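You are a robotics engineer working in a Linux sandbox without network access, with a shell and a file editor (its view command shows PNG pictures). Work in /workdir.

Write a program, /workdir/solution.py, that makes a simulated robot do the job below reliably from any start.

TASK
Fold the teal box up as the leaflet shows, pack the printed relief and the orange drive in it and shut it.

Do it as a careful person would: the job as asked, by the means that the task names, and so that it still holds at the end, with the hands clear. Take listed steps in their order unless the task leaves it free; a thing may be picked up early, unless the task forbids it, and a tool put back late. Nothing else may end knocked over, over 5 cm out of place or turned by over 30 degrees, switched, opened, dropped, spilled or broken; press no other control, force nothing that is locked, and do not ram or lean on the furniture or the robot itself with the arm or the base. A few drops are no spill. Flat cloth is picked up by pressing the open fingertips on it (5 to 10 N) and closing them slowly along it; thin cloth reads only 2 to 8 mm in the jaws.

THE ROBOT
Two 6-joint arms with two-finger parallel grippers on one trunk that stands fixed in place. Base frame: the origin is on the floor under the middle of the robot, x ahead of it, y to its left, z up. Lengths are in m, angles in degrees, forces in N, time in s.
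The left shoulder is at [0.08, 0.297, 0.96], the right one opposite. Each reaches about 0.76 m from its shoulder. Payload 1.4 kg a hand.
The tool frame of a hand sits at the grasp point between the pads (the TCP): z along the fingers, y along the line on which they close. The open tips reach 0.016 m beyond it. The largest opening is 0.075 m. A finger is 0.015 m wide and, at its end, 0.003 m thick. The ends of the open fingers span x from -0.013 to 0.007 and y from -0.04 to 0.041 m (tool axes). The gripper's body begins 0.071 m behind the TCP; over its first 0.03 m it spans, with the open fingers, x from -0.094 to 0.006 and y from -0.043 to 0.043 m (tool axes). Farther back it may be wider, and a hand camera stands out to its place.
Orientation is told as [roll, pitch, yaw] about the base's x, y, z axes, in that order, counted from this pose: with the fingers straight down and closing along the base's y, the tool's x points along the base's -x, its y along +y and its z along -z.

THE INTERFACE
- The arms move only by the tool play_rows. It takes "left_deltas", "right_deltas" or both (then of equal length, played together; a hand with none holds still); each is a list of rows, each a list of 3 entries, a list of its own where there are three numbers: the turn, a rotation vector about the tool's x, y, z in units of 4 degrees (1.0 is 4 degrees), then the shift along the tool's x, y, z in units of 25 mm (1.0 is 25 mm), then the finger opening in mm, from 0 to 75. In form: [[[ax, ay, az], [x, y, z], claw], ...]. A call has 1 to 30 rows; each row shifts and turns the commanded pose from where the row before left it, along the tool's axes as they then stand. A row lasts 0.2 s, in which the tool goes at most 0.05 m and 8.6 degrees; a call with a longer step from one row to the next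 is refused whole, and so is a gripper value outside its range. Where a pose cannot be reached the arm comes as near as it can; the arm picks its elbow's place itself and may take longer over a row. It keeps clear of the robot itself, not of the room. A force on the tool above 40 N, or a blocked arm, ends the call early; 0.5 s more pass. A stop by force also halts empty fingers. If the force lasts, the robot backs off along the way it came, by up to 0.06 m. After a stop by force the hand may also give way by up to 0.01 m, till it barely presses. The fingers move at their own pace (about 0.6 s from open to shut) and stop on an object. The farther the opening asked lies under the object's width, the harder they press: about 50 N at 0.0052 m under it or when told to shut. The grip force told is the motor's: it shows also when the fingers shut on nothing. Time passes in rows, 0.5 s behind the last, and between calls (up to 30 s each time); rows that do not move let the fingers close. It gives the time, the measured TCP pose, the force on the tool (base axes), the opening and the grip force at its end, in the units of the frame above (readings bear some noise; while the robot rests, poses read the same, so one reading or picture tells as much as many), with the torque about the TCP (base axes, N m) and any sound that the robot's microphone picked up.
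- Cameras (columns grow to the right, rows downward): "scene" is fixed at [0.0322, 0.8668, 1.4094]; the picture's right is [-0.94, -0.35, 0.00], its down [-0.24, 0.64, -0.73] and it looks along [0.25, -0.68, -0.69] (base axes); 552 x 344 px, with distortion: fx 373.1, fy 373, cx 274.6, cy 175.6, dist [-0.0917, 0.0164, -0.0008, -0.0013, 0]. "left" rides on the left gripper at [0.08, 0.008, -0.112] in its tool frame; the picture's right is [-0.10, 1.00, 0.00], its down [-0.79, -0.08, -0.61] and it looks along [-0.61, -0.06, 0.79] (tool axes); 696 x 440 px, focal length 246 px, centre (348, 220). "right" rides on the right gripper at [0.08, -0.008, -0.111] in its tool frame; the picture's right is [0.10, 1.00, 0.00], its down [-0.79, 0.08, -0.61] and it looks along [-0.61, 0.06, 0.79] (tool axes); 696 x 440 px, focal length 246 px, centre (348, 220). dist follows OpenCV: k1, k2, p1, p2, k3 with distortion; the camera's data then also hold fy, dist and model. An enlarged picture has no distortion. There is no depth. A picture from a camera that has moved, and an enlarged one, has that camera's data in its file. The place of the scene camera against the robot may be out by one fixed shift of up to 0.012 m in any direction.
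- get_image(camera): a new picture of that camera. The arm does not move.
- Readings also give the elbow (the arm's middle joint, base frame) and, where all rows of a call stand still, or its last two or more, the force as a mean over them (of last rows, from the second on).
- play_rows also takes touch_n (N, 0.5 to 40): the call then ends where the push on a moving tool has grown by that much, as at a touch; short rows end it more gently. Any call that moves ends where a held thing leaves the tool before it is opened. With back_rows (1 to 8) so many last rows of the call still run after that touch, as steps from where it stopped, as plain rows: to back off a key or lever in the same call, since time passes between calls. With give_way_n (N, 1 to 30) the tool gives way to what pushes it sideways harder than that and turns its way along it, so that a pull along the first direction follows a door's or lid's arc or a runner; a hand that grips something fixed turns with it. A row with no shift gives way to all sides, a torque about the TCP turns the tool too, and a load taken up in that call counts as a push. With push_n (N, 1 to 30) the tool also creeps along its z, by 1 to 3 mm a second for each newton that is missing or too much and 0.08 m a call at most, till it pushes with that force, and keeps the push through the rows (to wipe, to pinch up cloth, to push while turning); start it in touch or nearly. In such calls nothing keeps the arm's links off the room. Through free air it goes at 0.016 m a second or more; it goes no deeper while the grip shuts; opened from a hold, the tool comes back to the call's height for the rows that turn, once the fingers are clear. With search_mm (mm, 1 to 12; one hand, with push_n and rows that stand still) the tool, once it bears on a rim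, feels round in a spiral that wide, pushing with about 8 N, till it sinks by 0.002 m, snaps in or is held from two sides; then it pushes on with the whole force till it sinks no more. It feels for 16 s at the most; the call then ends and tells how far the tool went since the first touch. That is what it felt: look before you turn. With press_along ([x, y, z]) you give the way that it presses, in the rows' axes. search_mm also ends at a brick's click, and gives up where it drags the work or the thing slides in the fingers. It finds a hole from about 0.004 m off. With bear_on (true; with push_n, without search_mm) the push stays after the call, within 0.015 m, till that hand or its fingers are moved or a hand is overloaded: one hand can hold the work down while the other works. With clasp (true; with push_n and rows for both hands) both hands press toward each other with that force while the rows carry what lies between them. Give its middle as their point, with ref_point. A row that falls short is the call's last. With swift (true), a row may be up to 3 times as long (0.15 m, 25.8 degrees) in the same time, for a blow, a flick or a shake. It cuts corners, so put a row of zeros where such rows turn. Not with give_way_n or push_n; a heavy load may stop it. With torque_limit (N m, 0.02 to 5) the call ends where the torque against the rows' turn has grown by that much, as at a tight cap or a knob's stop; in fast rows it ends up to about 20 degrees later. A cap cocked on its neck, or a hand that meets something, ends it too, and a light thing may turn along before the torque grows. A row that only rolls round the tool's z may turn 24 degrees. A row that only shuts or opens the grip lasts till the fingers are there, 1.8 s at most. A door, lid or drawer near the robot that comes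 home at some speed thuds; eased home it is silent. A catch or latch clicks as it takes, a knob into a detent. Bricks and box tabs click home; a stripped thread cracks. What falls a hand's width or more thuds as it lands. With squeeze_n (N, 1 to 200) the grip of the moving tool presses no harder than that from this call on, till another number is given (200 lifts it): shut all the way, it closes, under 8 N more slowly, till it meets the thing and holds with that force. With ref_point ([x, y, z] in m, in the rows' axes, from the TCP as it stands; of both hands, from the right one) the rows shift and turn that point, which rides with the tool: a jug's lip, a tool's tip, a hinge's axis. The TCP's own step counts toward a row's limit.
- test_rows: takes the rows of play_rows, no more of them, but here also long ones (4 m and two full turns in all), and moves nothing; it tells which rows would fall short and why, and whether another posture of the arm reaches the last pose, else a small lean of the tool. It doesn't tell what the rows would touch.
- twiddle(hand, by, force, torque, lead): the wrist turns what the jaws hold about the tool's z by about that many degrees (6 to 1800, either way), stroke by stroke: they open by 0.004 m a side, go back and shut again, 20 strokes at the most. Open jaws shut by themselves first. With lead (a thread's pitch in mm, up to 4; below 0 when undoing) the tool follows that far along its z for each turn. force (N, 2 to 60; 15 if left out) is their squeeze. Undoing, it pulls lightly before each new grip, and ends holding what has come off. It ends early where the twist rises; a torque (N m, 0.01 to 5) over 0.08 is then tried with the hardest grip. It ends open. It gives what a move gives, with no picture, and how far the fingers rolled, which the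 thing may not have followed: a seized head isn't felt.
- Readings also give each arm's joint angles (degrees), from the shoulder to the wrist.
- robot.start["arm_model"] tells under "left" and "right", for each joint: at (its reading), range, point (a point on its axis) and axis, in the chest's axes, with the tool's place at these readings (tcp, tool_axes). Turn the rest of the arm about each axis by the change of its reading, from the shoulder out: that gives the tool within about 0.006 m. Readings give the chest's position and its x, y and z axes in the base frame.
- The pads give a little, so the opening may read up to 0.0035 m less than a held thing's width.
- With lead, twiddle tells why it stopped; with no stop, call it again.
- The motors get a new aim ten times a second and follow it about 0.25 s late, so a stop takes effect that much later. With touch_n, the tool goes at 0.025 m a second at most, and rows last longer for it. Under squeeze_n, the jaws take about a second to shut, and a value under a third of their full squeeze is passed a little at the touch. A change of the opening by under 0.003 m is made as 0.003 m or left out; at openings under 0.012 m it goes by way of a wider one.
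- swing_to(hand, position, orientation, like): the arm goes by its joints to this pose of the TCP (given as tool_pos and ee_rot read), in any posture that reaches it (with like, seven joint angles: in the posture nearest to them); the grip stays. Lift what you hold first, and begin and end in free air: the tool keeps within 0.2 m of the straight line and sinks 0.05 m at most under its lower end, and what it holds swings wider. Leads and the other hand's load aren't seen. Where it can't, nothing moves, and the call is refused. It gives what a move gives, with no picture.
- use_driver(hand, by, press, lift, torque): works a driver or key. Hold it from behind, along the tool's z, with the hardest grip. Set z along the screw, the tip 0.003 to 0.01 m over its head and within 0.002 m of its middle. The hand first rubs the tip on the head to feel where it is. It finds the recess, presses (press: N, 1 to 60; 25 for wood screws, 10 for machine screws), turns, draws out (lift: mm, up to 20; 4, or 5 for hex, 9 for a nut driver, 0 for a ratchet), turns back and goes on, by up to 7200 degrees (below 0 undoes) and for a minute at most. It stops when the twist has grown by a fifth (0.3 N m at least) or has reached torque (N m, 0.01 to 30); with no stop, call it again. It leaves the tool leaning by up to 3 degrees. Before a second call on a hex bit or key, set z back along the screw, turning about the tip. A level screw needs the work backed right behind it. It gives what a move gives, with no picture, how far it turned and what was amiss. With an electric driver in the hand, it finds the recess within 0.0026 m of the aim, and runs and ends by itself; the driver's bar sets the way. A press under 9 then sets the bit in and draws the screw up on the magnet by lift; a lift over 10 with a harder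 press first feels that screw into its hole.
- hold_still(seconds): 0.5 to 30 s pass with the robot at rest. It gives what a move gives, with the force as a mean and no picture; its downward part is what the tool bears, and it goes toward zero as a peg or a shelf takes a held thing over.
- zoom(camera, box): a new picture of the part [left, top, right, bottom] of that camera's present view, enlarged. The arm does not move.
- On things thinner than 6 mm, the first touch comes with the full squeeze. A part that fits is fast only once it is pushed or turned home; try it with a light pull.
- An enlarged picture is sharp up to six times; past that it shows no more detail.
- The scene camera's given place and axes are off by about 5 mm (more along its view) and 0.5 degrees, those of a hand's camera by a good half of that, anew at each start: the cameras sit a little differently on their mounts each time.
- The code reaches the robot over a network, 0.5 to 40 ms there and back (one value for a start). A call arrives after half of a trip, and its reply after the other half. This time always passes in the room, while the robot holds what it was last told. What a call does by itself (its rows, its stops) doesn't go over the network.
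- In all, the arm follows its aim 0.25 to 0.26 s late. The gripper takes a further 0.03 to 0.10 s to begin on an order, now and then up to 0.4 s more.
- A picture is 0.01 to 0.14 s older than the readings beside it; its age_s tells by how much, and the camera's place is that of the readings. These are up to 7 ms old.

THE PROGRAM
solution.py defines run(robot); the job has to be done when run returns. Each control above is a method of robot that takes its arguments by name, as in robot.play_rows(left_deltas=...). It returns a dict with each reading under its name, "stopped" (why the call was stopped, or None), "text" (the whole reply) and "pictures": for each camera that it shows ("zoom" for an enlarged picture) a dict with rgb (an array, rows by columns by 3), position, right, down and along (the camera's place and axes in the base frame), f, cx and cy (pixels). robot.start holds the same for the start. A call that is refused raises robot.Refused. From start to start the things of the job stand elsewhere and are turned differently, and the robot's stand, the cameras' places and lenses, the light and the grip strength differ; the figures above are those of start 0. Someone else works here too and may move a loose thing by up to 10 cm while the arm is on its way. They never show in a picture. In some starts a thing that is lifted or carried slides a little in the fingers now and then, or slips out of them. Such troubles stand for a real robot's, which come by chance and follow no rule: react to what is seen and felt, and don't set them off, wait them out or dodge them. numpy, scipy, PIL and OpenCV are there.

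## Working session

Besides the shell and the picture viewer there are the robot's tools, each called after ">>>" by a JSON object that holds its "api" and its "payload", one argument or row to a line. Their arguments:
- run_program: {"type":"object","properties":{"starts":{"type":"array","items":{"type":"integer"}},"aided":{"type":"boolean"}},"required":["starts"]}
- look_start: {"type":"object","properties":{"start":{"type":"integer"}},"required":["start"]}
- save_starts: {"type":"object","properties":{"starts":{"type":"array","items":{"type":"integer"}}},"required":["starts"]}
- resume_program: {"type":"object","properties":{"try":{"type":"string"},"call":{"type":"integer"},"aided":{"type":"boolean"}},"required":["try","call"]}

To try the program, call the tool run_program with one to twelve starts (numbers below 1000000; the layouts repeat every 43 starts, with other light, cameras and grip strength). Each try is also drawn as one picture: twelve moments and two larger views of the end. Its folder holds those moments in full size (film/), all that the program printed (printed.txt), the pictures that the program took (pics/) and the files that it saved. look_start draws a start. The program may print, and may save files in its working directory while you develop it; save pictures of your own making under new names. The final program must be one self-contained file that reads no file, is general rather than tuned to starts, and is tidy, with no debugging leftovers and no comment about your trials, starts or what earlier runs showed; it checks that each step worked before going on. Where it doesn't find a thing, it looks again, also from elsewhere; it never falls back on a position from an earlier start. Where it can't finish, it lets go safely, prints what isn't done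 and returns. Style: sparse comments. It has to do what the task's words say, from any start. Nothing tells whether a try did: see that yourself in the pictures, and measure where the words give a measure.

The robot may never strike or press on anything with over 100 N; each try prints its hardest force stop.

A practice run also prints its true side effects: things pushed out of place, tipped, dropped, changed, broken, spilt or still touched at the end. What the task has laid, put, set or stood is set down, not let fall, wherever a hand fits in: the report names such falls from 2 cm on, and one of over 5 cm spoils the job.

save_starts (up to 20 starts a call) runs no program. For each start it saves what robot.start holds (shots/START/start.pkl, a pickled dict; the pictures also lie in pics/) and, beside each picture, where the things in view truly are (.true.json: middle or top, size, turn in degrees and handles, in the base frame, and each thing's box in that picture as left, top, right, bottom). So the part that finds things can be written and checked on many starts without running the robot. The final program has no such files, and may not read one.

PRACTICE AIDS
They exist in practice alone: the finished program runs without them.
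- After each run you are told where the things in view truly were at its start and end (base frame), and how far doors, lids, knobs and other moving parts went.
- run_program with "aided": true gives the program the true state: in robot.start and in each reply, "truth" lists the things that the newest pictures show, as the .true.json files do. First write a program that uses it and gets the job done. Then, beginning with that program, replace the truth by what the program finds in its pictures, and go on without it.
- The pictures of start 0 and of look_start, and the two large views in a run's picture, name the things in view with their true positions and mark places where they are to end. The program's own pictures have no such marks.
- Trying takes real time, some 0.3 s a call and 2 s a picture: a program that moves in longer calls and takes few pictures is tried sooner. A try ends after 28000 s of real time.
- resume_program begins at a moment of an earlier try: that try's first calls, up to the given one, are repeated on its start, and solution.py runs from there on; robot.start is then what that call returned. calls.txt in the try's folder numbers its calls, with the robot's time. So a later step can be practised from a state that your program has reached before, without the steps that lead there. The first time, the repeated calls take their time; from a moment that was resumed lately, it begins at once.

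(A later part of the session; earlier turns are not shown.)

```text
truly, parts that move: teal box left side turns from 90 (shut) to 0 (open) degrees: 0 at the start, 0 to 148.3 on the way, 89.2 at the end; teal box front wall turns from 90 (shut) to 0 (open) degrees: -0 at the start, -0.3 to 91.7 on the way, 89.3 at the end; teal box wall top turns from 90 (shut) to 0 (open) degrees: -0 at the start, -0.1 to 143.8 on the way, 90.9 at the end; teal box left front ear turns from 90 (shut) to 0 (open) degrees: -0 at the start, -27.8 to 157.3 on the way, 89.5 at the end; teal box right side turns from 90 (shut) to 0 (open) degrees: 0 at the start, 0 to 143.8 on the way, 89.2 at the end; teal box back wall turns from 90 (shut) to 0 (open) degrees: -0 at the start, -0.8 to 90.6 on the way, 87.1 at the end; teal box inner wall turns from 90 (shut) to 0 (open) degrees: 0 at the start, -1.4 to 108.7 on the way, 88.2 at the end; teal box left back ear turns from 90 (shut) to 0 (open) degrees: 0 at the start, -28.1 to 153.8 on the way, 89.3 at the end
The box is folded, packed and shut.

start 563: the program ran to its end; ended at 1225 s after 752 calls; force stops 0; side effects: none; picture: runs/127_start563/film.png
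truly, at the start (base frame, m): teal box middle [0.47, 0.23, 0.741], turned 17.0 degrees; printed relief middle [0.402, -0.025, 0.752], turned -34.0 degrees; teal box inside top [0.469, 0.231, 0.743], turned 17.0 degrees; orange drive middle [0.564, -0.242, 0.749], turned 40.0 degrees; teal box left side middle [0.371, 0.2, 0.741], turned to 0.0 degrees (shut 90.0, open 0.0); teal box left back ear middle [0.34, 0.304, 0.741], turned to 0.0 degrees (shut 90.0, open 0.0); teal box left front ear middle [0.402, 0.095, 0.741], turned to -0.0 degrees (shut 90.0, open 0.0); teal box back wall middle [0.439, 0.334, 0.741], turned to -0.0 degrees (shut 90.0, open 0.0); teal box front wall middle [0.501, 0.126, 0.741], turned to -0.0 degrees (shut 90.0, open 0.0); teal box left lid wing middle [0.319, 0.408, 0.741], turned to 0.0 degrees (shut 90.0, open 0.0); teal box wall top middle [0.508, 0.102, 0.741], turned to 0.0 degrees (shut 90.0, open 0.0); teal box inner wall middle [0.515, 0.079, 0.741], turned to 0.0 degrees (shut 90.0, open 0.0); teal box lid middle [0.409, 0.432, 0.741], turned to 0.0 degrees (shut 90.0, open 0.0); teal box right side middle [0.569, 0.259, 0.741], turned to 0.0 degrees (shut 90.0, open 0.0); teal box right back ear middle [0.538, 0.362, 0.741], turned to 0.0 degrees (shut 90.0, open 0.0); teal box right front ear middle [0.6, 0.153, 0.741], turned to -0.0 degrees (shut 90.0, open 0.0)
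truly, at the end (base frame, m): teal box middle [0.398, 0.121, 0.741], turned 1.0 degrees; printed relief middle [0.429, 0.127, 0.755], turned -89.0 degrees; teal box inside top [0.398, 0.123, 0.743], turned 1.0 degrees; orange drive middle [0.363, 0.126, 0.752], turned 90.0 degrees; teal box left back ear middle [0.34, 0.204, 0.763], turned to 89.3 degrees (shut 90.0, open 0.0); teal box back wall middle [0.397, 0.209, 0.763], turned to 87.1 degrees (shut 90.0, open 0.0); teal box right back ear middle [0.455, 0.205, 0.763], turned to 89.3 degrees (shut 90.0, open 0.0); teal box lid middle [0.398, 0.128, 0.784], turned to 93.2 degrees (shut 90.0, open 0.0); teal box left lid wing middle [0.322, 0.124, 0.768], turned to 92.8 degrees (shut 90.0, open 0.0); teal box left side middle [0.317, 0.12, 0.763], turned to 89.8 degrees (shut 90.0, open 0.0); teal box right lid wing middle [0.474, 0.126, 0.768], turned to 94.1 degrees (shut 90.0, open 0.0); teal box right side middle [0.48, 0.122, 0.763], turned to 89.8 degrees (shut 90.0, open 0.0); teal box lid flap middle [0.399, 0.046, 0.767], turned to 86.2 degrees (shut 90.0, open 0.0); teal box wall top middle [0.399, 0.038, 0.784], turned to 94.9 degrees (shut 90.0, open 0.0); teal box left front ear middle [0.345, 0.037, 0.763], turned to 89.5 degrees (shut 90.0, open 0.0); teal box inner wall middle [0.399, 0.041, 0.763], turned to 84.2 degrees (shut 90.0, open 0.0)
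truly, parts that move: teal box left side turns from 90 (shut) to 0 (open) degrees: 0 at the start, 0 to 148.4 on the way, 89.8 at the end; teal box left back ear turns from 90 (shut) to 0 (open) degrees: 0 at the start, -28.3 to 154.6 on the way, 89.3 at the end; teal box left front ear turns from 90 (shut) to 0 (open) degrees: -0 at the start, -27.9 to 154.5 on the way, 89.5 at the end; teal box back wall turns from 90 (shut) to 0 (open) degrees: -0 at the start, -0.7 to 90.6 on the way, 87.1 at the end; teal box front wall turns from 90 (shut) to 0 (open) degrees: -0 at the start, -0.2 to 93.3 on the way, 89.4 at the end; teal box left lid wing turns from 90 (shut) to 0 (open) degrees: 0 at the start, 0 to 156.9 on the way, 92.8 at the end; teal box wall top turns from 90 (shut) to 0 (open) degrees: 0 at the start, -0.1 to 138.2 on the way, 94.9 at the end; teal box inner wall turns from 90 (shut) to 0 (open) degrees: 0 at the start, -1.3 to 107.2 on the way, 84.2 at the end
Trouble: a move was cut short: stopped in row 7 (left hand): the arm was blocked (hand on something outside); the commanded pose is now the measured one
The box is folded, packed and shut.

start 607: the program ran to its end; ended at 1249 s after 776 calls; force stops 0; side effects: none; picture: runs/127_start607/film.png
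truly, at the start (base frame, m): teal box middle [0.492, 0.023, 0.741], turned -3.0 degrees; printed relief middle [0.367, -0.213, 0.752], turned 2.0 degrees; teal box inside top [0.492, 0.024, 0.743], turned -3.0 degrees; orange drive middle [0.572, -0.335, 0.749], turned 17.0 degrees; teal box lid flap middle [0.508, 0.332, 0.741], turned to 0.0 degrees (shut 90.0, open 0.0); teal box left lid wing middle [0.409, 0.241, 0.741], turned to 0.0 degrees (shut 90.0, open 0.0); teal box lid middle [0.502, 0.234, 0.741], turned to 0.0 degrees (shut 90.0, open 0.0); teal box right lid wing middle [0.596, 0.232, 0.741], turned to 0.0 degrees (shut 90.0, open 0.0); teal box left back ear middle [0.394, 0.136, 0.741], turned to 0.0 degrees (shut 90.0, open 0.0); teal box back wall middle [0.497, 0.131, 0.741], turned to -0.0 degrees (shut 90.0, open 0.0); teal box right back ear middle [0.6, 0.125, 0.741], turned to 0.0 degrees (shut 90.0, open 0.0)
truly, at the end (base frame, m): teal box middle [0.393, 0.129, 0.741], turned 0.0 degrees; printed relief middle [0.36, 0.134, 0.755], turned 91.0 degrees; teal box inside top [0.393, 0.131, 0.743], turned 0.0 degrees; orange drive middle [0.426, 0.133, 0.752], turned 89.0 degrees; teal box left back ear middle [0.335, 0.212, 0.763], turned to 89.4 degrees (shut 90.0, open 0.0); teal box back wall middle [0.392, 0.217, 0.763], turned to 87.1 degrees (shut 90.0, open 0.0); teal box right back ear middle [0.449, 0.213, 0.763], turned to 89.3 degrees (shut 90.0, open 0.0); teal box lid middle [0.393, 0.136, 0.784], turned to 93.0 degrees (shut 90.0, open 0.0); teal box left lid wing middle [0.315, 0.133, 0.768], turned to 88.6 degrees (shut 90.0, open 0.0); teal box left side middle [0.311, 0.129, 0.763], turned to 89.4 degrees (shut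 90.0, open 0.0); teal box right lid wing middle [0.467, 0.133, 0.768], turned to 97.3 degrees (shut 90.0, open 0.0); teal box right side middle [0.474, 0.129, 0.763], turned to 89.4 degrees (shut 90.0, open 0.0); teal box lid flap middle [0.393, 0.054, 0.767], turned to 86.3 degrees (shut 90.0, open 0.0); teal box wall top middle [0.393, 0.045, 0.784], turned to 92.5 degrees (shut 90.0, open 0.0); teal box left front ear middle [0.338, 0.045, 0.763], turned to 89.5 degrees (shut 90.0, open 0.0); teal box inner wall middle [0.393, 0.049, 0.763], turned to 86.6 degrees (shut 90.0, open 0.0)
truly, parts that move: teal box lid flap turns from 90 (shut) to 0 (open) degrees: 0 at the start, 0 to 114.2 on the way, 86.3 at the end; teal box left lid wing turns from 90 (shut) to 0 (open) degrees: 0 at the start, 0 to 149.3 on the way, 88.6 at the end; teal box lid turns from 90 (shut) to 0 (open) degrees: 0 at the start, -1.7 to 93 on the way, 93 at the end; teal box right lid wing turns from 90 (shut) to 0 (open) degrees: 0 at the start, 0 to 164.2 on the way, 97.3 at the end; teal box left back ear turns from 90 (shut) to 0 (open) degrees: 0 at the start, -31.2 to 159.7 on the way, 89.4 at the end; teal box back wall turns from 90 (shut) to 0 (open) degrees: -0 at the start, -1 to 90.7 on the way, 87.1 at the end; teal box right back ear turns from 90 (shut) to 0 (open) degrees: 0 at the start, -22.2 to 157.5 on the way, 89.3 at the end; teal box inner wall turns from 90 (shut) to 0 (open) degrees: 0 at the start, -0.3 to 109.2 on the way, 86.6 at the end
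The box is folded, packed and shut.

start 651: the program ran to its end; ended at 1099 s after 672 calls; force stops 0; side effects: none; picture: runs/127_start651/film.png
truly, at the start (base frame, m): teal box middle [0.485, 0.207, 0.741], turned 22.0 degrees; printed relief middle [0.522, -0.043, 0.752], turned 5.0 degrees; teal box inside top [0.484, 0.209, 0.743], turned 22.0 degrees; orange drive middle [0.59, -0.161, 0.749], turned 99.0 degrees; teal box left back ear middle [0.35, 0.27, 0.741], turned to 0.0 degrees (shut 90.0, open 0.0); teal box left side middle [0.389, 0.169, 0.741], turned to 0.0 degrees (shut 90.0, open 0.0); teal box left lid wing middle [0.319, 0.372, 0.741], turned to 0.0 degrees (shut 90.0, open 0.0); teal box back wall middle [0.445, 0.308, 0.741], turned to -0.0 degrees (shut 90.0, open 0.0); teal box left front ear middle [0.43, 0.067, 0.741], turned to -0.0 degrees (shut 90.0, open 0.0); teal box lid middle [0.407, 0.404, 0.741], turned to 0.0 degrees (shut 90.0, open 0.0); teal box front wall middle [0.525, 0.107, 0.741], turned to -0.0 degrees (shut 90.0, open 0.0); teal box wall top middle [0.534, 0.084, 0.741], turned to -0.0 degrees (shut 90.0, open 0.0); teal box inner wall middle [0.543, 0.061, 0.741], turned to 0.0 degrees (shut 90.0, open 0.0); teal box right back ear middle [0.541, 0.345, 0.741], turned to 0.0 degrees (shut 90.0, open 0.0); teal box right side middle [0.581, 0.245, 0.741], turned to 0.0 degrees (shut 90.0, open 0.0); teal box lid flap middle [0.371, 0.495, 0.741], turned to 0.0 degrees (shut 90.0, open 0.0)
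truly, at the end (base frame, m): teal box middle [0.372, 0.148, 0.741], turned -3.0 degrees; printed relief middle [0.403, 0.152, 0.755], turned 87.0 degrees; teal box inside top [0.372, 0.15, 0.743], turned -3.0 degrees; orange drive middle [0.339, 0.154, 0.752], turned 87.0 degrees; teal box left back ear middle [0.32, 0.235, 0.763], turned to 89.3 degrees (shut 90.0, open 0.0); teal box back wall middle [0.377, 0.236, 0.763], turned to 87.1 degrees (shut 90.0, open 0.0); teal box right back ear middle [0.434, 0.228, 0.763], turned to 89.3 degrees (shut 90.0, open 0.0); teal box lid middle [0.372, 0.155, 0.783], turned to 94.0 degrees (shut 90.0, open 0.0); teal box left lid wing middle [0.296, 0.157, 0.766], turned to 93.3 degrees (shut 90.0, open 0.0); teal box left side middle [0.29, 0.153, 0.763], turned to 89.6 degrees (shut 90.0, open 0.0); teal box right lid wing middle [0.447, 0.148, 0.766], turned to 95.1 degrees (shut 90.0, open 0.0); teal box right side middle [0.453, 0.143, 0.763], turned to 89.6 degrees (shut 90.0, open 0.0); teal box wall top middle [0.367, 0.065, 0.784], turned to 94.1 degrees (shut 90.0, open 0.0); teal box left front ear middle [0.312, 0.068, 0.763], turned to 89.5 degrees (shut 90.0, open 0.0); teal box lid flap middle [0.367, 0.072, 0.764], turned to 83.9 degrees (shut 90.0, open 0.0); teal box inner wall middle [0.367, 0.068, 0.763], turned to 86.5 degrees (shut 90.0, open 0.0)
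truly, parts that move: teal box left back ear turns from 90 (shut) to 0 (open) degrees: 0 at the start, -27.1 to 155.9 on the way, 89.3 at the end; teal box left side turns from 90 (shut) to 0 (open) degrees: 0 at the start, 0 to 147.3 on the way, 89.6 at the end; teal box left lid wing turns from 90 (shut) to 0 (open) degrees: 0 at the start, 0 to 157.8 on the way, 93.3 at the end; teal box back wall turns from 90 (shut) to 0 (open) degrees: -0 at the start, -0.4 to 90.6 on the way, 87.1 at the end; teal box left front ear turns from 90 (shut) to 0 (open) degrees: -0 at the start, -27.1 to 156 on the way, 89.5 at the end; teal box lid turns from 90 (shut) to 0 (open) degrees: 0 at the start, -0.8 to 94 on the way, 94 at the end; teal box front wall turns from 90 (shut) to 0 (open) degrees: -0 at the start, -0.1 to 91.4 on the way, 89.4 at the end; teal box wall top turns from 90 (shut) to 0 (open) degrees: -0 at the start, -0 to 138.7 on the way, 94.1 at the end
Trouble: a move was cut short: stopped in row 3 (right hand): the held thing left the tool; the commanded pose is now the measured one
The box is folded, packed and shut.

start 696: the program ran to its end; ended at 1400 s after 866 calls; force stops 0; side effects: none; picture: runs/127_start696/film.png
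truly, at the start (base frame, m): teal box middle [0.437, 0.235, 0.741], turned 157.0 degrees; printed relief middle [0.442, -0.136, 0.752], turned -97.0 degrees; teal box inside top [0.437, 0.233, 0.743], turned 157.0 degrees; orange drive middle [0.559, -0.097, 0.749], turned 84.0 degrees; teal box right side middle [0.342, 0.274, 0.741], turned to 0.0 degrees (shut 90.0, open 0.0); teal box right back ear middle [0.301, 0.175, 0.741], turned to 0.0 degrees (shut 90.0, open 0.0); teal box back wall middle [0.396, 0.135, 0.741], turned to -0.0 degrees (shut 90.0, open 0.0); teal box right front ear middle [0.385, 0.376, 0.741], turned to -0.0 degrees (shut 90.0, open 0.0); teal box right lid wing middle [0.268, 0.073, 0.741], turned to 0.0 degrees (shut 90.0, open 0.0); teal box front wall middle [0.479, 0.335, 0.741], turned to -0.0 degrees (shut 90.0, open 0.0); teal box lid middle [0.356, 0.04, 0.741], turned to 0.0 degrees (shut 90.0, open 0.0); teal box wall top middle [0.488, 0.357, 0.741], turned to 0.0 degrees (shut 90.0, open 0.0); teal box left side middle [0.532, 0.195, 0.741], turned to 0.0 degrees (shut 90.0, open 0.0); teal box left back ear middle [0.491, 0.096, 0.741], turned to 0.0 degrees (shut 90.0, open 0.0); teal box inner wall middle [0.498, 0.38, 0.741], turned to 0.0 degrees (shut 90.0, open 0.0); teal box left lid wing middle [0.441, 0.001, 0.741], turned to 0.0 degrees (shut 90.0, open 0.0)
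truly, at the end (base frame, m): teal box middle [0.386, 0.131, 0.741], turned -1.0 degrees; printed relief middle [0.417, 0.135, 0.755], turned -91.0 degrees; teal box inside top [0.386, 0.133, 0.743], turned -1.0 degrees; orange drive middle [0.349, 0.132, 0.752], turned 90.0 degrees; teal box left back ear middle [0.33, 0.216, 0.763], turned to 89.3 degrees (shut 90.0, open 0.0); teal box back wall middle [0.388, 0.219, 0.763], turned to 87.1 degrees (shut 90.0, open 0.0); teal box right back ear middle [0.445, 0.213, 0.763], turned to 89.3 degrees (shut 90.0, open 0.0); teal box left lid wing middle [0.309, 0.137, 0.767], turned to 91.2 degrees (shut 90.0, open 0.0); teal box lid middle [0.386, 0.138, 0.783], turned to 93.7 degrees (shut 90.0, open 0.0); teal box left side middle [0.304, 0.133, 0.763], turned to 89.3 degrees (shut 90.0, open 0.0); teal box right lid wing middle [0.462, 0.134, 0.767], turned to 94.0 degrees (shut 90.0, open 0.0); teal box right side middle [0.468, 0.129, 0.763], turned to 89.3 degrees (shut 90.0, open 0.0); teal box left front ear middle [0.329, 0.049, 0.763], turned to 89.5 degrees (shut 90.0, open 0.0); teal box wall top middle [0.384, 0.048, 0.784], turned to 91.8 degrees (shut 90.0, open 0.0); teal box lid flap middle [0.384, 0.056, 0.765], turned to 85.7 degrees (shut 90.0, open 0.0); teal box inner wall middle [0.384, 0.051, 0.763], turned to 87.3 degrees (shut 90.0, open 0.0)
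truly, parts that move: teal box right side turns from 90 (shut) to 0 (open) degrees: 0 at the start, 0 to 144 on the way, 89.3 at the end; teal box right back ear turns from 90 (shut) to 0 (open) degrees: 0 at the start, -18 to 156.2 on the way, 89.3 at the end; teal box back wall turns from 90 (shut) to 0 (open) degrees: -0 at the start, -0.6 to 90.6 on the way, 87.1 at the end; teal box right front ear turns from 90 (shut) to 0 (open) degrees: -0 at the start, -17.6 to 140.8 on the way, 89.5 at the end; teal box right lid wing turns from 90 (shut) to 0 (open) degrees: 0 at the start, -0.1 to 159.7 on the way, 94 at the end; teal box front wall turns from 90 (shut) to 0 (open) degrees: -0 at the start, -0.2 to 91.8 on the way, 89.3 at the end; teal box lid turns from 90 (shut) to 0 (open) degrees: 0 at the start, -1 to 93.7 on the way, 93.7 at the end; teal box wall top turns from 90 (shut) to 0 (open) degrees: 0 at the start, -0.1 to 133.9 on the way, 91.8 at the end
The box is folded, packed and shut.

start 740: the program ran to its end; ended at 1220 s after 766 calls; force stops 1, the hardest at 40 N; side effects: none; picture: runs/127_start740/film.png
truly, at the start (base frame, m): teal box middle [0.396, 0.174, 0.741], turned 18.0 degrees; printed relief middle [0.477, -0.208, 0.752], turned -137.0 degrees; teal box inside top [0.396, 0.176, 0.743], turned 18.0 degrees; orange drive middle [0.292, -0.022, 0.749], turned -43.0 degrees; teal box left front ear middle [0.332, 0.038, 0.741], turned to -0.0 degrees (shut 90.0, open 0.0); teal box left back ear middle [0.265, 0.245, 0.741], turned to 0.0 degrees (shut 90.0, open 0.0); teal box back wall middle [0.363, 0.277, 0.741], turned to -0.0 degrees (shut 90.0, open 0.0); teal box left side middle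 [0.298, 0.143, 0.741], turned to 0.0 degrees (shut 90.0, open 0.0); teal box inner wall middle [0.445, 0.025, 0.741], turned to 0.0 degrees (shut 90.0, open 0.0); teal box wall top middle [0.437, 0.048, 0.741], turned to -0.0 degrees (shut 90.0, open 0.0); teal box left lid wing middle [0.241, 0.349, 0.741], turned to 0.0 degrees (shut 90.0, open 0.0); teal box lid middle [0.331, 0.375, 0.741], turned to 0.0 degrees (shut 90.0, open 0.0); teal box right back ear middle [0.461, 0.309, 0.741], turned to 0.0 degrees (shut 90.0, open 0.0); teal box front wall middle [0.43, 0.071, 0.741], turned to -0.0 degrees (shut 90.0, open 0.0); teal box right side middle [0.494, 0.206, 0.741], turned to 0.0 degrees (shut 90.0, open 0.0); teal box right lid wing middle [0.419, 0.407, 0.741], turned to 0.0 degrees (shut 90.0, open 0.0)
truly, at the end (base frame, m): teal box middle [0.356, 0.124, 0.741], turned -2.0 degrees; printed relief middle [0.321, 0.132, 0.755], turned -91.0 degrees; teal box inside top [0.356, 0.126, 0.743], turned -2.0 degrees; orange drive middle [0.387, 0.128, 0.752], turned -92.0 degrees; teal box left back ear middle [0.301, 0.21, 0.763], turned to 89.3 degrees (shut 90.0, open 0.0); teal box back wall middle [0.359, 0.212, 0.763], turned to 87.1 degrees (shut 90.0, open 0.0); teal box right back ear middle [0.416, 0.206, 0.763], turned to 89.3 degrees (shut 90.0, open 0.0); teal box lid middle [0.356, 0.131, 0.784], turned to 93.1 degrees (shut 90.0, open 0.0); teal box left lid wing middle [0.28, 0.131, 0.768], turned to 93.6 degrees (shut 90.0, open 0.0); teal box left side middle [0.274, 0.127, 0.763], turned to 89.2 degrees (shut 90.0, open 0.0); teal box right lid wing middle [0.432, 0.126, 0.768], turned to 93.2 degrees (shut 90.0, open 0.0); teal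 box right side middle [0.437, 0.121, 0.763], turned to 89.2 degrees (shut 90.0, open 0.0); teal box lid flap middle [0.353, 0.049, 0.767], turned to 85.8 degrees (shut 90.0, open 0.0); teal box wall top middle [0.353, 0.041, 0.784], turned to 91.2 degrees (shut 90.0, open 0.0); teal box left front ear middle [0.298, 0.043, 0.763], turned to 89.5 degrees (shut 90.0, open 0.0); teal box inner wall middle [0.353, 0.044, 0.763], turned to 88.4 degrees (shut 90.0, open 0.0)
truly, parts that move: teal box left front ear turns from 90 (shut) to 0 (open) degrees: -0 at the start, -27.2 to 149 on the way, 89.5 at the end; teal box left back ear turns from 90 (shut) to 0 (open) degrees: 0 at the start, -27.2 to 158.5 on the way, 89.3 at the end; teal box back wall turns from 90 (shut) to 0 (open) degrees: -0 at the start, -4.1 to 90.6 on the way, 87.1 at the end; teal box left side turns from 90 (shut) to 0 (open) degrees: 0 at the start, 0 to 147.5 on the way, 89.2 at the end; teal box inner wall turns from 90 (shut) to 0 (open) degrees: 0 at the start, -1.2 to 107.4 on the way, 88.4 at the end; teal box wall top turns from 90 (shut) to 0 (open) degrees: -0 at the start, -0 to 139.7 on the way, 91.2 at the end; teal box left lid wing turns from 90 (shut) to 0 (open) degrees: 0 at the start, 0 to 158.2 on the way, 93.6 at the end; teal box lid turns from 90 (shut) to 0 (open) degrees: 0 at the start, -1.1 to 93.1 on the way, 93.1 at the end
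Trouble: a move was cut short: out of reach
Trouble: a move was cut short: stopped in row 12 (left hand): the force on the tool passed its limit at 40 N (the readings are from after the stop); the commanded pose is now the measured one
The box is folded, packed and shut.

start 784: the program ran to its end; ended at 1325 s after 863 calls; force stops 0; side effects: none; picture: runs/127_start784/film.png
truly, at the start (base frame, m): teal box middle [0.447, -0.016, 0.741], turned -27.0 degrees; printed relief middle [0.389, -0.267, 0.752], turned 79.0 degrees; teal box inside top [0.448, -0.014, 0.743], turned -27.0 degrees; orange drive middle [0.628, -0.201, 0.749], turned -34.0 degrees; teal box left side middle [0.355, 0.03, 0.741], turned to 0.0 degrees (shut 90.0, open 0.0); teal box left back ear middle [0.404, 0.126, 0.741], turned to 0.0 degrees (shut 90.0, open 0.0); teal box inner wall middle [0.376, -0.157, 0.741], turned to 0.0 degrees (shut 90.0, open 0.0); teal box wall top middle [0.387, -0.135, 0.741], turned to -0.0 degrees (shut 90.0, open 0.0); teal box left front ear middle [0.306, -0.068, 0.741], turned to -0.0 degrees (shut 90.0, open 0.0); teal box front wall middle [0.398, -0.113, 0.741], turned to -0.0 degrees (shut 90.0, open 0.0); teal box back wall middle [0.496, 0.081, 0.741], turned to -0.0 degrees (shut 90.0, open 0.0); teal box left lid wing middle [0.46, 0.217, 0.741], turned to 0.0 degrees (shut 90.0, open 0.0); teal box right front ear middle [0.489, -0.161, 0.741], turned to -0.0 degrees (shut 90.0, open 0.0); teal box lid middle [0.542, 0.173, 0.741], turned to 0.0 degrees (shut 90.0, open 0.0); teal box right side middle [0.539, -0.062, 0.741], turned to 0.0 degrees (shut 90.0, open 0.0); teal box right back ear middle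 [0.587, 0.034, 0.741], turned to 0.0 degrees (shut 90.0, open 0.0)
truly, at the end (base frame, m): teal box middle [0.375, 0.139, 0.741], turned -1.0 degrees; printed relief middle [0.405, 0.14, 0.755], turned 89.0 degrees; teal box inside top [0.375, 0.14, 0.743], turned -1.0 degrees; orange drive middle [0.339, 0.141, 0.752], turned 89.0 degrees; teal box left back ear middle [0.319, 0.222, 0.763], turned to 90.8 degrees (shut 90.0, open 0.0); teal box back wall middle [0.376, 0.226, 0.763], turned to 87.0 degrees (shut 90.0, open 0.0); teal box right back ear middle [0.434, 0.221, 0.763], turned to 90.8 degrees (shut 90.0, open 0.0); teal box lid middle [0.375, 0.146, 0.788], turned to 90.6 degrees (shut 90.0, open 0.0); teal box left lid wing middle [0.299, 0.143, 0.771], turned to 93.1 degrees (shut 90.0, open 0.0); teal box left side middle [0.293, 0.14, 0.763], turned to 89.3 degrees (shut 90.0, open 0.0); teal box right lid wing middle [0.45, 0.141, 0.772], turned to 97.5 degrees (shut 90.0, open 0.0); teal box right side middle [0.457, 0.138, 0.763], turned to 89.3 degrees (shut 90.0, open 0.0); teal box lid flap middle [0.374, 0.061, 0.775], turned to 78.8 degrees (shut 90.0, open 0.0); teal box left front ear middle [0.319, 0.054, 0.763], turned to 84.7 degrees (shut 90.0, open 0.0); teal box inner wall middle [0.374, 0.039, 0.78], turned to 57.7 degrees (shut 90.0, open 0.0); teal box right front ear middle [0.429, 0.052, 0.763], turned to 84.7 degrees (shut 90.0, open 0.0)
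truly, parts that move: teal box left side turns from 90 (shut) to 0 (open) degrees: 0 at the start, 0 to 147.5 on the way, 89.3 at the end; teal box left back ear turns from 90 (shut) to 0 (open) degrees: 0 at the start, -27.3 to 160.2 on the way, 90.8 at the end; teal box inner wall turns from 90 (shut) to 0 (open) degrees: 0 at the start, -1.1 to 108.7 on the way, 57.7 at the end; teal box wall top turns from 90 (shut) to 0 (open) degrees: -0 at the start, -0 to 141.8 on the way, 67.1 at the end; teal box left front ear turns from 90 (shut) to 0 (open) degrees: -0 at the start, -27.3 to 151.4 on the way, 84.7 at the end; teal box front wall turns from 90 (shut) to 0 (open) degrees: -0 at the start, -0.2 to 91.1 on the way, 36.1 at the end; teal box back wall turns from 90 (shut) to 0 (open) degrees: -0 at the start, -6.7 to 90.7 on the way, 87 at the end; teal box left lid wing turns from 90 (shut) to 0 (open) degrees: 0 at the start, 0 to 157.1 on the way, 93.1 at the end
Trouble: a move was cut short: out of reach
Trouble: the box is not where it was expected
Trouble: the box is not where it was expected
The box is folded, packed and shut.

start 828: the program ran to its end; ended at 1153 s after 693 calls; force stops 0; side effects: none; picture: runs/127_start828/film.png
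truly, at the start (base frame, m): teal box middle [0.446, 0.188, 0.741], turned 3.0 degrees; printed relief middle [0.534, -0.144, 0.752], turned -110.0 degrees; teal box inside top [0.446, 0.19, 0.743], turned 3.0 degrees; orange drive middle [0.668, -0.03, 0.749], turned 137.0 degrees; teal box left side middle [0.343, 0.183, 0.741], turned to 0.0 degrees (shut 90.0, open 0.0); teal box left front ear middle [0.348, 0.073, 0.741], turned to -0.0 degrees (shut 90.0, open 0.0); teal box left back ear middle [0.339, 0.291, 0.741], turned to 0.0 degrees (shut 90.0, open 0.0); teal box front wall middle [0.451, 0.08, 0.741], turned to -0.0 degrees (shut 90.0, open 0.0); teal box wall top middle [0.452, 0.055, 0.741], turned to -0.0 degrees (shut 90.0, open 0.0); teal box inner wall middle [0.453, 0.031, 0.741], turned to 0.0 degrees (shut 90.0, open 0.0); teal box back wall middle [0.442, 0.296, 0.741], turned to -0.0 degrees (shut 90.0, open 0.0); teal box left lid wing middle [0.343, 0.398, 0.741], turned to 0.0 degrees (shut 90.0, open 0.0); teal box right side middle [0.549, 0.193, 0.741], turned to 0.0 degrees (shut 90.0, open 0.0); teal box right front ear middle [0.554, 0.082, 0.741], turned to -0.0 degrees (shut 90.0, open 0.0); teal box lid middle [0.437, 0.399, 0.741], turned to 0.0 degrees (shut 90.0, open 0.0); teal box right back ear middle [0.544, 0.3, 0.741], turned to 0.0 degrees (shut 90.0, open 0.0)
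truly, at the end (base frame, m): teal box middle [0.394, 0.125, 0.741], turned -1.0 degrees; printed relief middle [0.428, 0.132, 0.755], turned -91.0 degrees; teal box inside top [0.394, 0.127, 0.743], turned -1.0 degrees; orange drive middle [0.359, 0.132, 0.752], turned -91.0 degrees; teal box left back ear middle [0.338, 0.209, 0.763], turned to 89.3 degrees (shut 90.0, open 0.0); teal box back wall middle [0.395, 0.213, 0.763], turned to 87.1 degrees (shut 90.0, open 0.0); teal box right back ear middle [0.453, 0.208, 0.763], turned to 89.3 degrees (shut 90.0, open 0.0); teal box left lid wing middle [0.318, 0.13, 0.768], turned to 91.2 degrees (shut 90.0, open 0.0); teal box lid middle [0.394, 0.132, 0.784], turned to 93.0 degrees (shut 90.0, open 0.0); teal box left side middle [0.313, 0.126, 0.763], turned to 89.3 degrees (shut 90.0, open 0.0); teal box right lid wing middle [0.47, 0.129, 0.768], turned to 96.2 degrees (shut 90.0, open 0.0); teal box right side middle [0.476, 0.124, 0.763], turned to 89.3 degrees (shut 90.0, open 0.0); teal box left front ear middle [0.339, 0.042, 0.763], turned to 89.5 degrees (shut 90.0, open 0.0); teal box lid flap middle [0.394, 0.05, 0.767], turned to 86.1 degrees (shut 90.0, open 0.0); teal box wall top middle [0.394, 0.042, 0.784], turned to 91.8 degrees (shut 90.0, open 0.0); teal box inner wall middle [0.394, 0.045, 0.763], turned to 87.5 degrees (shut 90.0, open 0.0)
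truly, parts that move: teal box left side turns from 90 (shut) to 0 (open) degrees: 0 at the start, 0 to 148.2 on the way, 89.3 at the end; teal box left front ear turns from 90 (shut) to 0 (open) degrees: -0 at the start, -27.8 to 142.5 on the way, 89.5 at the end; teal box left back ear turns from 90 (shut) to 0 (open) degrees: 0 at the start, -27.9 to 159 on the way, 89.3 at the end; teal box front wall turns from 90 (shut) to 0 (open) degrees: -0 at the start, -0.1 to 91.5 on the way, 89.3 at the end; teal box wall top turns from 90 (shut) to 0 (open) degrees: -0 at the start, -0.1 to 137.5 on the way, 91.8 at the end; teal box inner wall turns from 90 (shut) to 0 (open) degrees: 0 at the start, -0.4 to 108.2 on the way, 87.5 at the end; teal box back wall turns from 90 (shut) to 0 (open) degrees: -0 at the start, -0.6 to 90.6 on the way, 87.1 at the end; teal box left lid wing turns from 90 (shut) to 0 (open) degrees: 0 at the start, 0 to 154.3 on the way, 91.2 at the end
The box is folded, packed and shut.

start 872: the program ran to its end; ended at 1125 s after 699 calls; force stops 1, the hardest at 40 N; side effects: none; picture: runs/127_start872/film.png
truly, at the start (base frame, m): teal box middle [0.417, 0.125, 0.741], turned -10.0 degrees; printed relief middle [0.492, -0.099, 0.752], turned 74.0 degrees; teal box inside top [0.417, 0.127, 0.743], turned -10.0 degrees; orange drive middle [0.608, -0.139, 0.749], turned -93.0 degrees; teal box left side middle [0.315, 0.143, 0.741], turned to 0.0 degrees (shut 90.0, open 0.0); teal box left front ear middle [0.296, 0.034, 0.741], turned to -0.0 degrees (shut 90.0, open 0.0); teal box front wall middle [0.398, 0.018, 0.741], turned to -0.0 degrees (shut 90.0, open 0.0); teal box wall top middle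 [0.394, -0.006, 0.741], turned to 0.0 degrees (shut 90.0, open 0.0); teal box left back ear middle [0.334, 0.249, 0.741], turned to 0.0 degrees (shut 90.0, open 0.0); teal box inner wall middle [0.389, -0.03, 0.741], turned to 0.0 degrees (shut 90.0, open 0.0); teal box back wall middle [0.435, 0.232, 0.741], turned to -0.0 degrees (shut 90.0, open 0.0); teal box right side middle [0.518, 0.107, 0.741], turned to 0.0 degrees (shut 90.0, open 0.0); teal box right front ear middle [0.499, -0.002, 0.741], turned to -0.0 degrees (shut 90.0, open 0.0); teal box right back ear middle [0.537, 0.213, 0.741], turned to 0.0 degrees (shut 90.0, open 0.0); teal box left lid wing middle [0.362, 0.352, 0.741], turned to 0.0 degrees (shut 90.0, open 0.0); teal box lid middle [0.453, 0.333, 0.741], turned to 0.0 degrees (shut 90.0, open 0.0)
truly, at the end (base frame, m): teal box middle [0.365, 0.138, 0.741], turned 1.0 degrees; printed relief middle [0.397, 0.143, 0.755], turned 90.0 degrees; teal box inside top [0.365, 0.139, 0.743], turned 1.0 degrees; orange drive middle [0.331, 0.142, 0.752], turned -89.0 degrees; teal box left back ear middle [0.307, 0.221, 0.763], turned to 89.3 degrees (shut 90.0, open 0.0); teal box back wall middle [0.364, 0.225, 0.763], turned to 87.1 degrees (shut 90.0, open 0.0); teal box right back ear middle [0.421, 0.222, 0.763], turned to 89.3 degrees (shut 90.0, open 0.0); teal box lid middle [0.364, 0.145, 0.783], turned to 93.7 degrees (shut 90.0, open 0.0); teal box left lid wing middle [0.288, 0.141, 0.767], turned to 92.7 degrees (shut 90.0, open 0.0); teal box left side middle [0.283, 0.137, 0.763], turned to 89.5 degrees (shut 90.0, open 0.0); teal box right lid wing middle [0.44, 0.143, 0.767], turned to 95.2 degrees (shut 90.0, open 0.0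); teal box right side middle [0.446, 0.138, 0.763], turned to 89.5 degrees (shut 90.0, open 0.0); teal box wall top middle [0.365, 0.054, 0.784], turned to 93.7 degrees (shut 90.0, open 0.0); teal box lid flap middle [0.365, 0.062, 0.765], turned to 85.2 degrees (shut 90.0, open 0.0); teal box left front ear middle [0.311, 0.054, 0.763], turned to 89.5 degrees (shut 90.0, open 0.0); teal box inner wall middle [0.365, 0.058, 0.763], turned to 85.9 degrees (shut 90.0, open 0.0)
truly, parts that move: teal box left side turns from 90 (shut) to 0 (open) degrees: 0 at the start, 0 to 148.3 on the way, 89.5 at the end; teal box left front ear turns from 90 (shut) to 0 (open) degrees: -0 at the start, -27.8 to 147.9 on the way, 89.5 at the end; teal box front wall turns from 90 (shut) to 0 (open) degrees: -0 at the start, -0.1 to 98.7 on the way, 89.4 at the end; teal box wall top turns from 90 (shut) to 0 (open) degrees: 0 at the start, 0 to 140.9 on the way, 93.7 at the end; teal box left back ear turns from 90 (shut) to 0 (open) degrees: 0 at the start, -28 to 158.7 on the way, 89.3 at the end; teal box inner wall turns from 90 (shut) to 0 (open) degrees: 0 at the start, -0.5 to 108.7 on the way, 85.9 at the end; teal box back wall turns from 90 (shut) to 0 (open) degrees: -0 at the start, -0.8 to 90.6 on the way, 87.1 at the end; teal box right side turns from 90 (shut) to 0 (open) degrees: 0 at the start, 0 to 145.8 on the way, 89.5 at the end
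Trouble: a move was cut short: stopped in row 12 (left hand): the force on the tool passed its limit at 40 N (the readings are from after the stop); the commanded pose is now the measured one
The box is folded, packed and shut.

start 916: the program ran to its end; ended at 1102 s after 683 calls; force stops 0; side effects: none; picture: runs/127_start916/film.png
truly, at the start (base frame, m): teal box middle [0.419, 0.055, 0.741], turned -10.0 degrees; printed relief middle [0.403, -0.168, 0.752], turned 171.0 degrees; teal box inside top [0.419, 0.056, 0.743], turned -10.0 degrees; orange drive middle [0.538, -0.239, 0.749], turned 114.0 degrees; teal box left lid wing middle [0.365, 0.282, 0.741], turned to 0.0 degrees (shut 90.0, open 0.0); teal box lid flap middle [0.475, 0.359, 0.741], turned to 0.0 degrees (shut 90.0, open 0.0); teal box lid middle [0.457, 0.262, 0.741], turned to 0.0 degrees (shut 90.0, open 0.0); teal box left back ear middle [0.337, 0.179, 0.741], turned to 0.0 degrees (shut 90.0, open 0.0); teal box back wall middle [0.438, 0.161, 0.741], turned to -0.0 degrees (shut 90.0, open 0.0); teal box right lid wing middle [0.549, 0.248, 0.741], turned to 0.0 degrees (shut 90.0, open 0.0); teal box left side middle [0.317, 0.073, 0.741], turned to 0.0 degrees (shut 90.0, open 0.0)
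truly, at the end (base frame, m): teal box middle [0.382, 0.138, 0.741], turned 1.0 degrees; printed relief middle [0.413, 0.138, 0.755], turned -89.0 degrees; teal box inside top [0.382, 0.14, 0.743], turned 1.0 degrees; orange drive middle [0.348, 0.138, 0.752], turned -89.0 degrees; teal box left back ear middle [0.323, 0.22, 0.763], turned to 89.3 degrees (shut 90.0, open 0.0); teal box back wall middle [0.381, 0.226, 0.763], turned to 87.1 degrees (shut 90.0, open 0.0); teal box right back ear middle [0.438, 0.223, 0.763], turned to 89.3 degrees (shut 90.0, open 0.0); teal box lid middle [0.382, 0.145, 0.784], turned to 93.1 degrees (shut 90.0, open 0.0); teal box left lid wing middle [0.306, 0.141, 0.768], turned to 91.7 degrees (shut 90.0, open 0.0); teal box left side middle [0.301, 0.136, 0.763], turned to 89.5 degrees (shut 90.0, open 0.0); teal box right lid wing middle [0.457, 0.144, 0.768], turned to 96.4 degrees (shut 90.0, open 0.0); teal box right side middle [0.464, 0.14, 0.763], turned to 89.5 degrees (shut 90.0, open 0.0); teal box wall top middle [0.384, 0.054, 0.784], turned to 93.3 degrees (shut 90.0, open 0.0); teal box lid flap middle [0.384, 0.062, 0.767], turned to 84.7 degrees (shut 90.0, open 0.0); teal box left front ear middle [0.329, 0.053, 0.763], turned to 89.5 degrees (shut 90.0, open 0.0); teal box inner wall middle [0.384, 0.058, 0.763], turned to 87.3 degrees (shut 90.0, open 0.0)
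truly, parts that move: teal box left lid wing turns from 90 (shut) to 0 (open) degrees: 0 at the start, 0 to 155.3 on the way, 91.7 at the end; teal box lid flap turns from 90 (shut) to 0 (open) degrees: 0 at the start, 0 to 97.9 on the way, 84.7 at the end; teal box lid turns from 90 (shut) to 0 (open) degrees: 0 at the start, -0.8 to 93.1 on the way, 93.1 at the end; teal box left back ear turns from 90 (shut) to 0 (open) degrees: 0 at the start, -28 to 158.4 on the way, 89.3 at the end; teal box back wall turns from 90 (shut) to 0 (open) degrees: -0 at the start, -0.9 to 90.6 on the way, 87.1 at the end; teal box right lid wing turns from 90 (shut) to 0 (open) degrees: 0 at the start, 0 to 163.4 on the way, 96.4 at the end; teal box left side turns from 90 (shut) to 0 (open) degrees: 0 at the start, 0 to 148.3 on the way, 89.5 at the end; teal box inner wall turns from 90 (shut) to 0 (open) degrees: 0 at the start, -0.4 to 107.9 on the way, 87.3 at the end
Trouble: a move was cut short: out of reach
The box is folded, packed and shut.
```

```bash
cd /workdir; cat src/h_front.py; cat pic.py
```

```text
from g_fold import *


def on_front(front, top, inner, r, off=0):
    """A point of the inner wall, r from its hinge, across the front crease."""
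    slope = front + top + inner
    return [0, 1.5] + 42.9 * ray(front) + 6.8 * ray(front + top) + r * ray(slope) + off * ray(slope - 90)


class Builder(Folder):
    """Raises the front wall and rolls the inner wall over the ears."""

    def front_need(self, lean=12):
        c = Crease(self, self.right, [0, -86.6], [0, -1], -1, lean)
        way = [c.tips(-45, 72, -45, 70), c.tips(-7, 10, 0, 10, (0, -20)), c.tips(-7, 80, 0, 0), c.tips(30, 130, -45, 70)]
        return self.need(c.arm, way, corners((-15, 15), (-190,), (0,)))

    def chains(self, least):
        """The shapes that the front wall may have taken, the locked one last."""
        open_ones = combinations(front=range(least, 80, 6), top=(40, 55, 70, 85), inner=(5, 25, 45))
        return open_ones + combinations(front=(90,), top=(83,), inner=(96,))

    def raise_front(self):
        """Bends the front wall, with the creased inner wall standing on it, until it stays half up."""
        c, late = Crease(self, self.left, [-12, -86.6], [0, -1], -1), 0
        for _ in range(9):
            front, top = self.angle('front'), self.angle('top')
            if front > min(45 + 2 * self.setbacks, 50) - 1.5 * late:
                return
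            # The outer finger has to come down clear of the leaning inner wall.
            length = 42.9 + 6.8 * cos(top)
            d = np.clip(69 - max(length * cos(front), on_front(front, top, self.angle('inner'), 43, 3)[0]), 5, 36)
            self.go(c.arm, c.tips(-d, 90, 0, 75))
            self.pinch(c, d, length, front, 96, 6, 28 if front < 27 else min(21 + 2 * late, 28))
            late += front > 35
            self.go(c.arm, raised(c.arm.goal, 80), c.tips(-30, 100, 0, 75))
            self.look(c.arm, combinations(front=range(0, 66, 3), top=(top - 8, top, top + 8)))
        raise Trouble('the front wall does not stay up')

    def anchor(self, c):
        """The outer fingertip lies against the upright wall, which tells where the box is."""
        self.box, c.lead = self.box @ pose((c.where()[1, 0] - 1.5) * c.way), np.zeros(2)

    def work_to(self, c, s, z, *how, within=1.5):
        """Takes the outer tip to a place on the wall, leading the command until it arrives."""
        for _ in range(4):
            self.go(c.arm, c.tips(*([s, z] + c.lead), *how, outer=True), pace=5)
            miss = c.where()[1] - [s, z]
            if abs(miss[0]) < within and miss[1] < 5:
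                break
            c.lead = np.clip(c.lead - [1.2, 0.8] * miss, [-12, -9], [12, 0])

    def roll_over(self, c, r=31):
        """The outer finger stands the wall up, the inner one brings the inner wall down over the ears."""
        arm, front, curl = c.arm, self.angle('front'), self.angle('top', 'inner')

        def foot(front, height):
            return [0, 1.5] + height * ray(front) + 1.5 * ray(front - 90)

        def astride(front, height, slope):
            bend = min(slope - front, 90)
            span = foot(front, height) - on_front(front, bend, slope - front - bend, r, 1.5)
            return *foot(front, height), min(atan2(span[1], span[0]), 0), norm(span)

        self.clicks, start = 0, foot(front, 26) + [5, -5]
        roll, gap = (-45, 70) if curl > 90 else (-55, 75)
        self.go(arm, *[c.tips(*(start + back * ray(90 + roll)), roll, gap, outer=True) for back in (85, 14)])
        self.settle(arm, 2.5)
        self.go(arm, c.tips(*start, roll, gap, outer=True),
                *[c.tips(*foot(a, 26), roll, gap, (a - front) / 7 * ray(a + 90), outer=True) for a in np.linspace(front, 80, 4)],
                *[c.tips(-4, 26, roll, gap, (-6.5, 0), outer=True)] * 3, pace=6, squeeze_n=35)
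        self.note(c, 'up')
        if c.where()[1, 1] > 38 or abs(c.where()[1, 0]) > 14:
            raise Trouble('the front wall does not stand up')
        self.anchor(c)
        for height, slope, force in ((26, min(78 + curl, 175), (-6, 0)), (24, 170, (-3, -3)), (20, 185, (-1, -6)),
                                     (16, 200, (-1, -7)), (13, 215, (-1, -7)), (8, 228, (-1, -6))):
            if slope >= min(78 + curl, 175):
                self.work_to(c, *astride(87, height, slope), force)
                self.note(c, slope)

    def clamp(self, c):
        """Closes the jaws low down on both walls. Rolling the hand lifts the tabs over the floor toward their slots."""
        arm = c.arm

        def low(roll, gap, shut=None, press=2):
            return c.tips(1.5 + c.lead[0], 3.5, roll, gap, (0, -press), outer=True, shut=shut)

        self.work_to(c, 1.5, 3, 0, 31, (0, -5), within=2.5)
        self.note(c, 'low')
        if arm.opening > 39 or c.where()[1, 1] > 16:
            raise Trouble('the inner wall does not come down')
        self.go(arm, *[low(0, gap, gap - 2) for gap in (27, 23, 19, 15, 12, 10)], *[low(0, 10, 0)] * 3, squeeze_n=55)
        self.note(c, 'clamp')
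        for _ in range(4):
            if arm.opening > 11.5:
                self.go(arm, *[low(roll, arm.opening, 0) for roll in (-4, -8, -12, -12)])
                self.note(c, 'lift')
            if arm.opening > 11.5:
                gap = arm.opening + 3.5
                self.go(arm, *[low(roll, gap, None, 5) for roll in (-12, -12, -6, 0, 1, 1)], *[low(0, gap - 5, 0)] * 5)
                self.note(c, 'again')
        self.anchor(c)
        if self.clicks < 2:
            self.go(arm, *[low(0, 10, 0, press) for press in (2, 2, 6, 10, 14, 14, 14)], squeeze_n=14)
            self.note(c, 'eased')
        self.go(arm, c.tips(-8, 4, 0, arm.opening), *[c.tips(-18, 6, 0, 30)] * 3, c.tips(-18, 70, 0, 30))

    def seat(self, arm, u):
        """Presses on the wall's top, so that the tabs click into their slots."""
        self.pin(arm, u, -82, 20, 8, height=45)
        self.note(None, 'seat %s' % apply(inv(self.box), arm.tip()[:3, 3]))
        self.lift(arm, 85)

    def fold_front(self):
        arm = self.right
        self.lift(arm, 120)
        self.park(arm)
        if 'front' in self.angles:
            self.travel(self.left, Crease(self, self.left, [-12, -86.6], [0, -1], -1).tips(-30, 110, 0, 75))
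            self.look(self.left, self.chains(0))
        if self.angles.setdefault('front', 0) < 10:
            self.angles['top'] = self.angle('top') + self.angles.pop('inner', 0)
            self.raise_flap('top', 79, 76, 145, 3)
        self.raise_front()
        self.stage(self.front_need())
        lean = next((k for k in (0, 6, 12) if arm.margin(*[moved(self.box, p) for p in self.front_need(k)[1]]) > 10), 18)
        c, seats = Crease(self, arm, [0, -86.6], [0, -1], -1, lean), [-40, 40, 0]
        self.pin(self.left, 0, 70, 19, 18, 24, 3)
        self.travel(arm, c.tips(85, 95, -35, 52))
        self.look(arm)
        for _ in range(7):
            if self.angle('front') < 80:
                self.roll_over(c)
                self.clamp(c)
                self.angles.update({'front ear+': 90, 'front ear-': 90, 'side+': 88, 'side-': 88})
            else:
                self.seat(arm, seats.pop())
            self.go(arm, c.tips(20, 100, -20, 52))
            self.look(arm, self.chains(36))
            if self.angle('front') > 80:
                self.angles.update(front=89.5, top=83, inner=96)
                if self.clicks >= 2 or not seats:
                    self.lift(self.left, 100)
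                    return
        raise Trouble('the front wall does not lock')
import sys,glob,os
from mont import mont
def pics(run,st):
    d=glob.glob('/workdir/runs/%03d_start%d'%(run,st))[0]
    calls=[int(l.split()[0]) for l in open(d+'/calls.txt') if l.split() and l.split()[-1] in('get_image','zoom')]
    fs=sorted((f for f in glob.glob(d+'/pics/*.png') if not os.path.basename(f).startswith('000')),key=lambda f:int(os.path.basename(f).split('_')[0]))
    return dict(zip(calls[::-1],fs[::-1]))
if __name__=='__main__':
    if os.path.exists('/workdir/v/m.png'): os.remove('/workdir/v/m.png')
    m=pics(int(sys.argv[1]),int(sys.argv[2]));ns=list(map(int,sys.argv[3:]))
    mont([m[n] for n in ns],'/workdir/v/m.png',min(3,len(ns)),480 if len(ns)>2 else 696)
```

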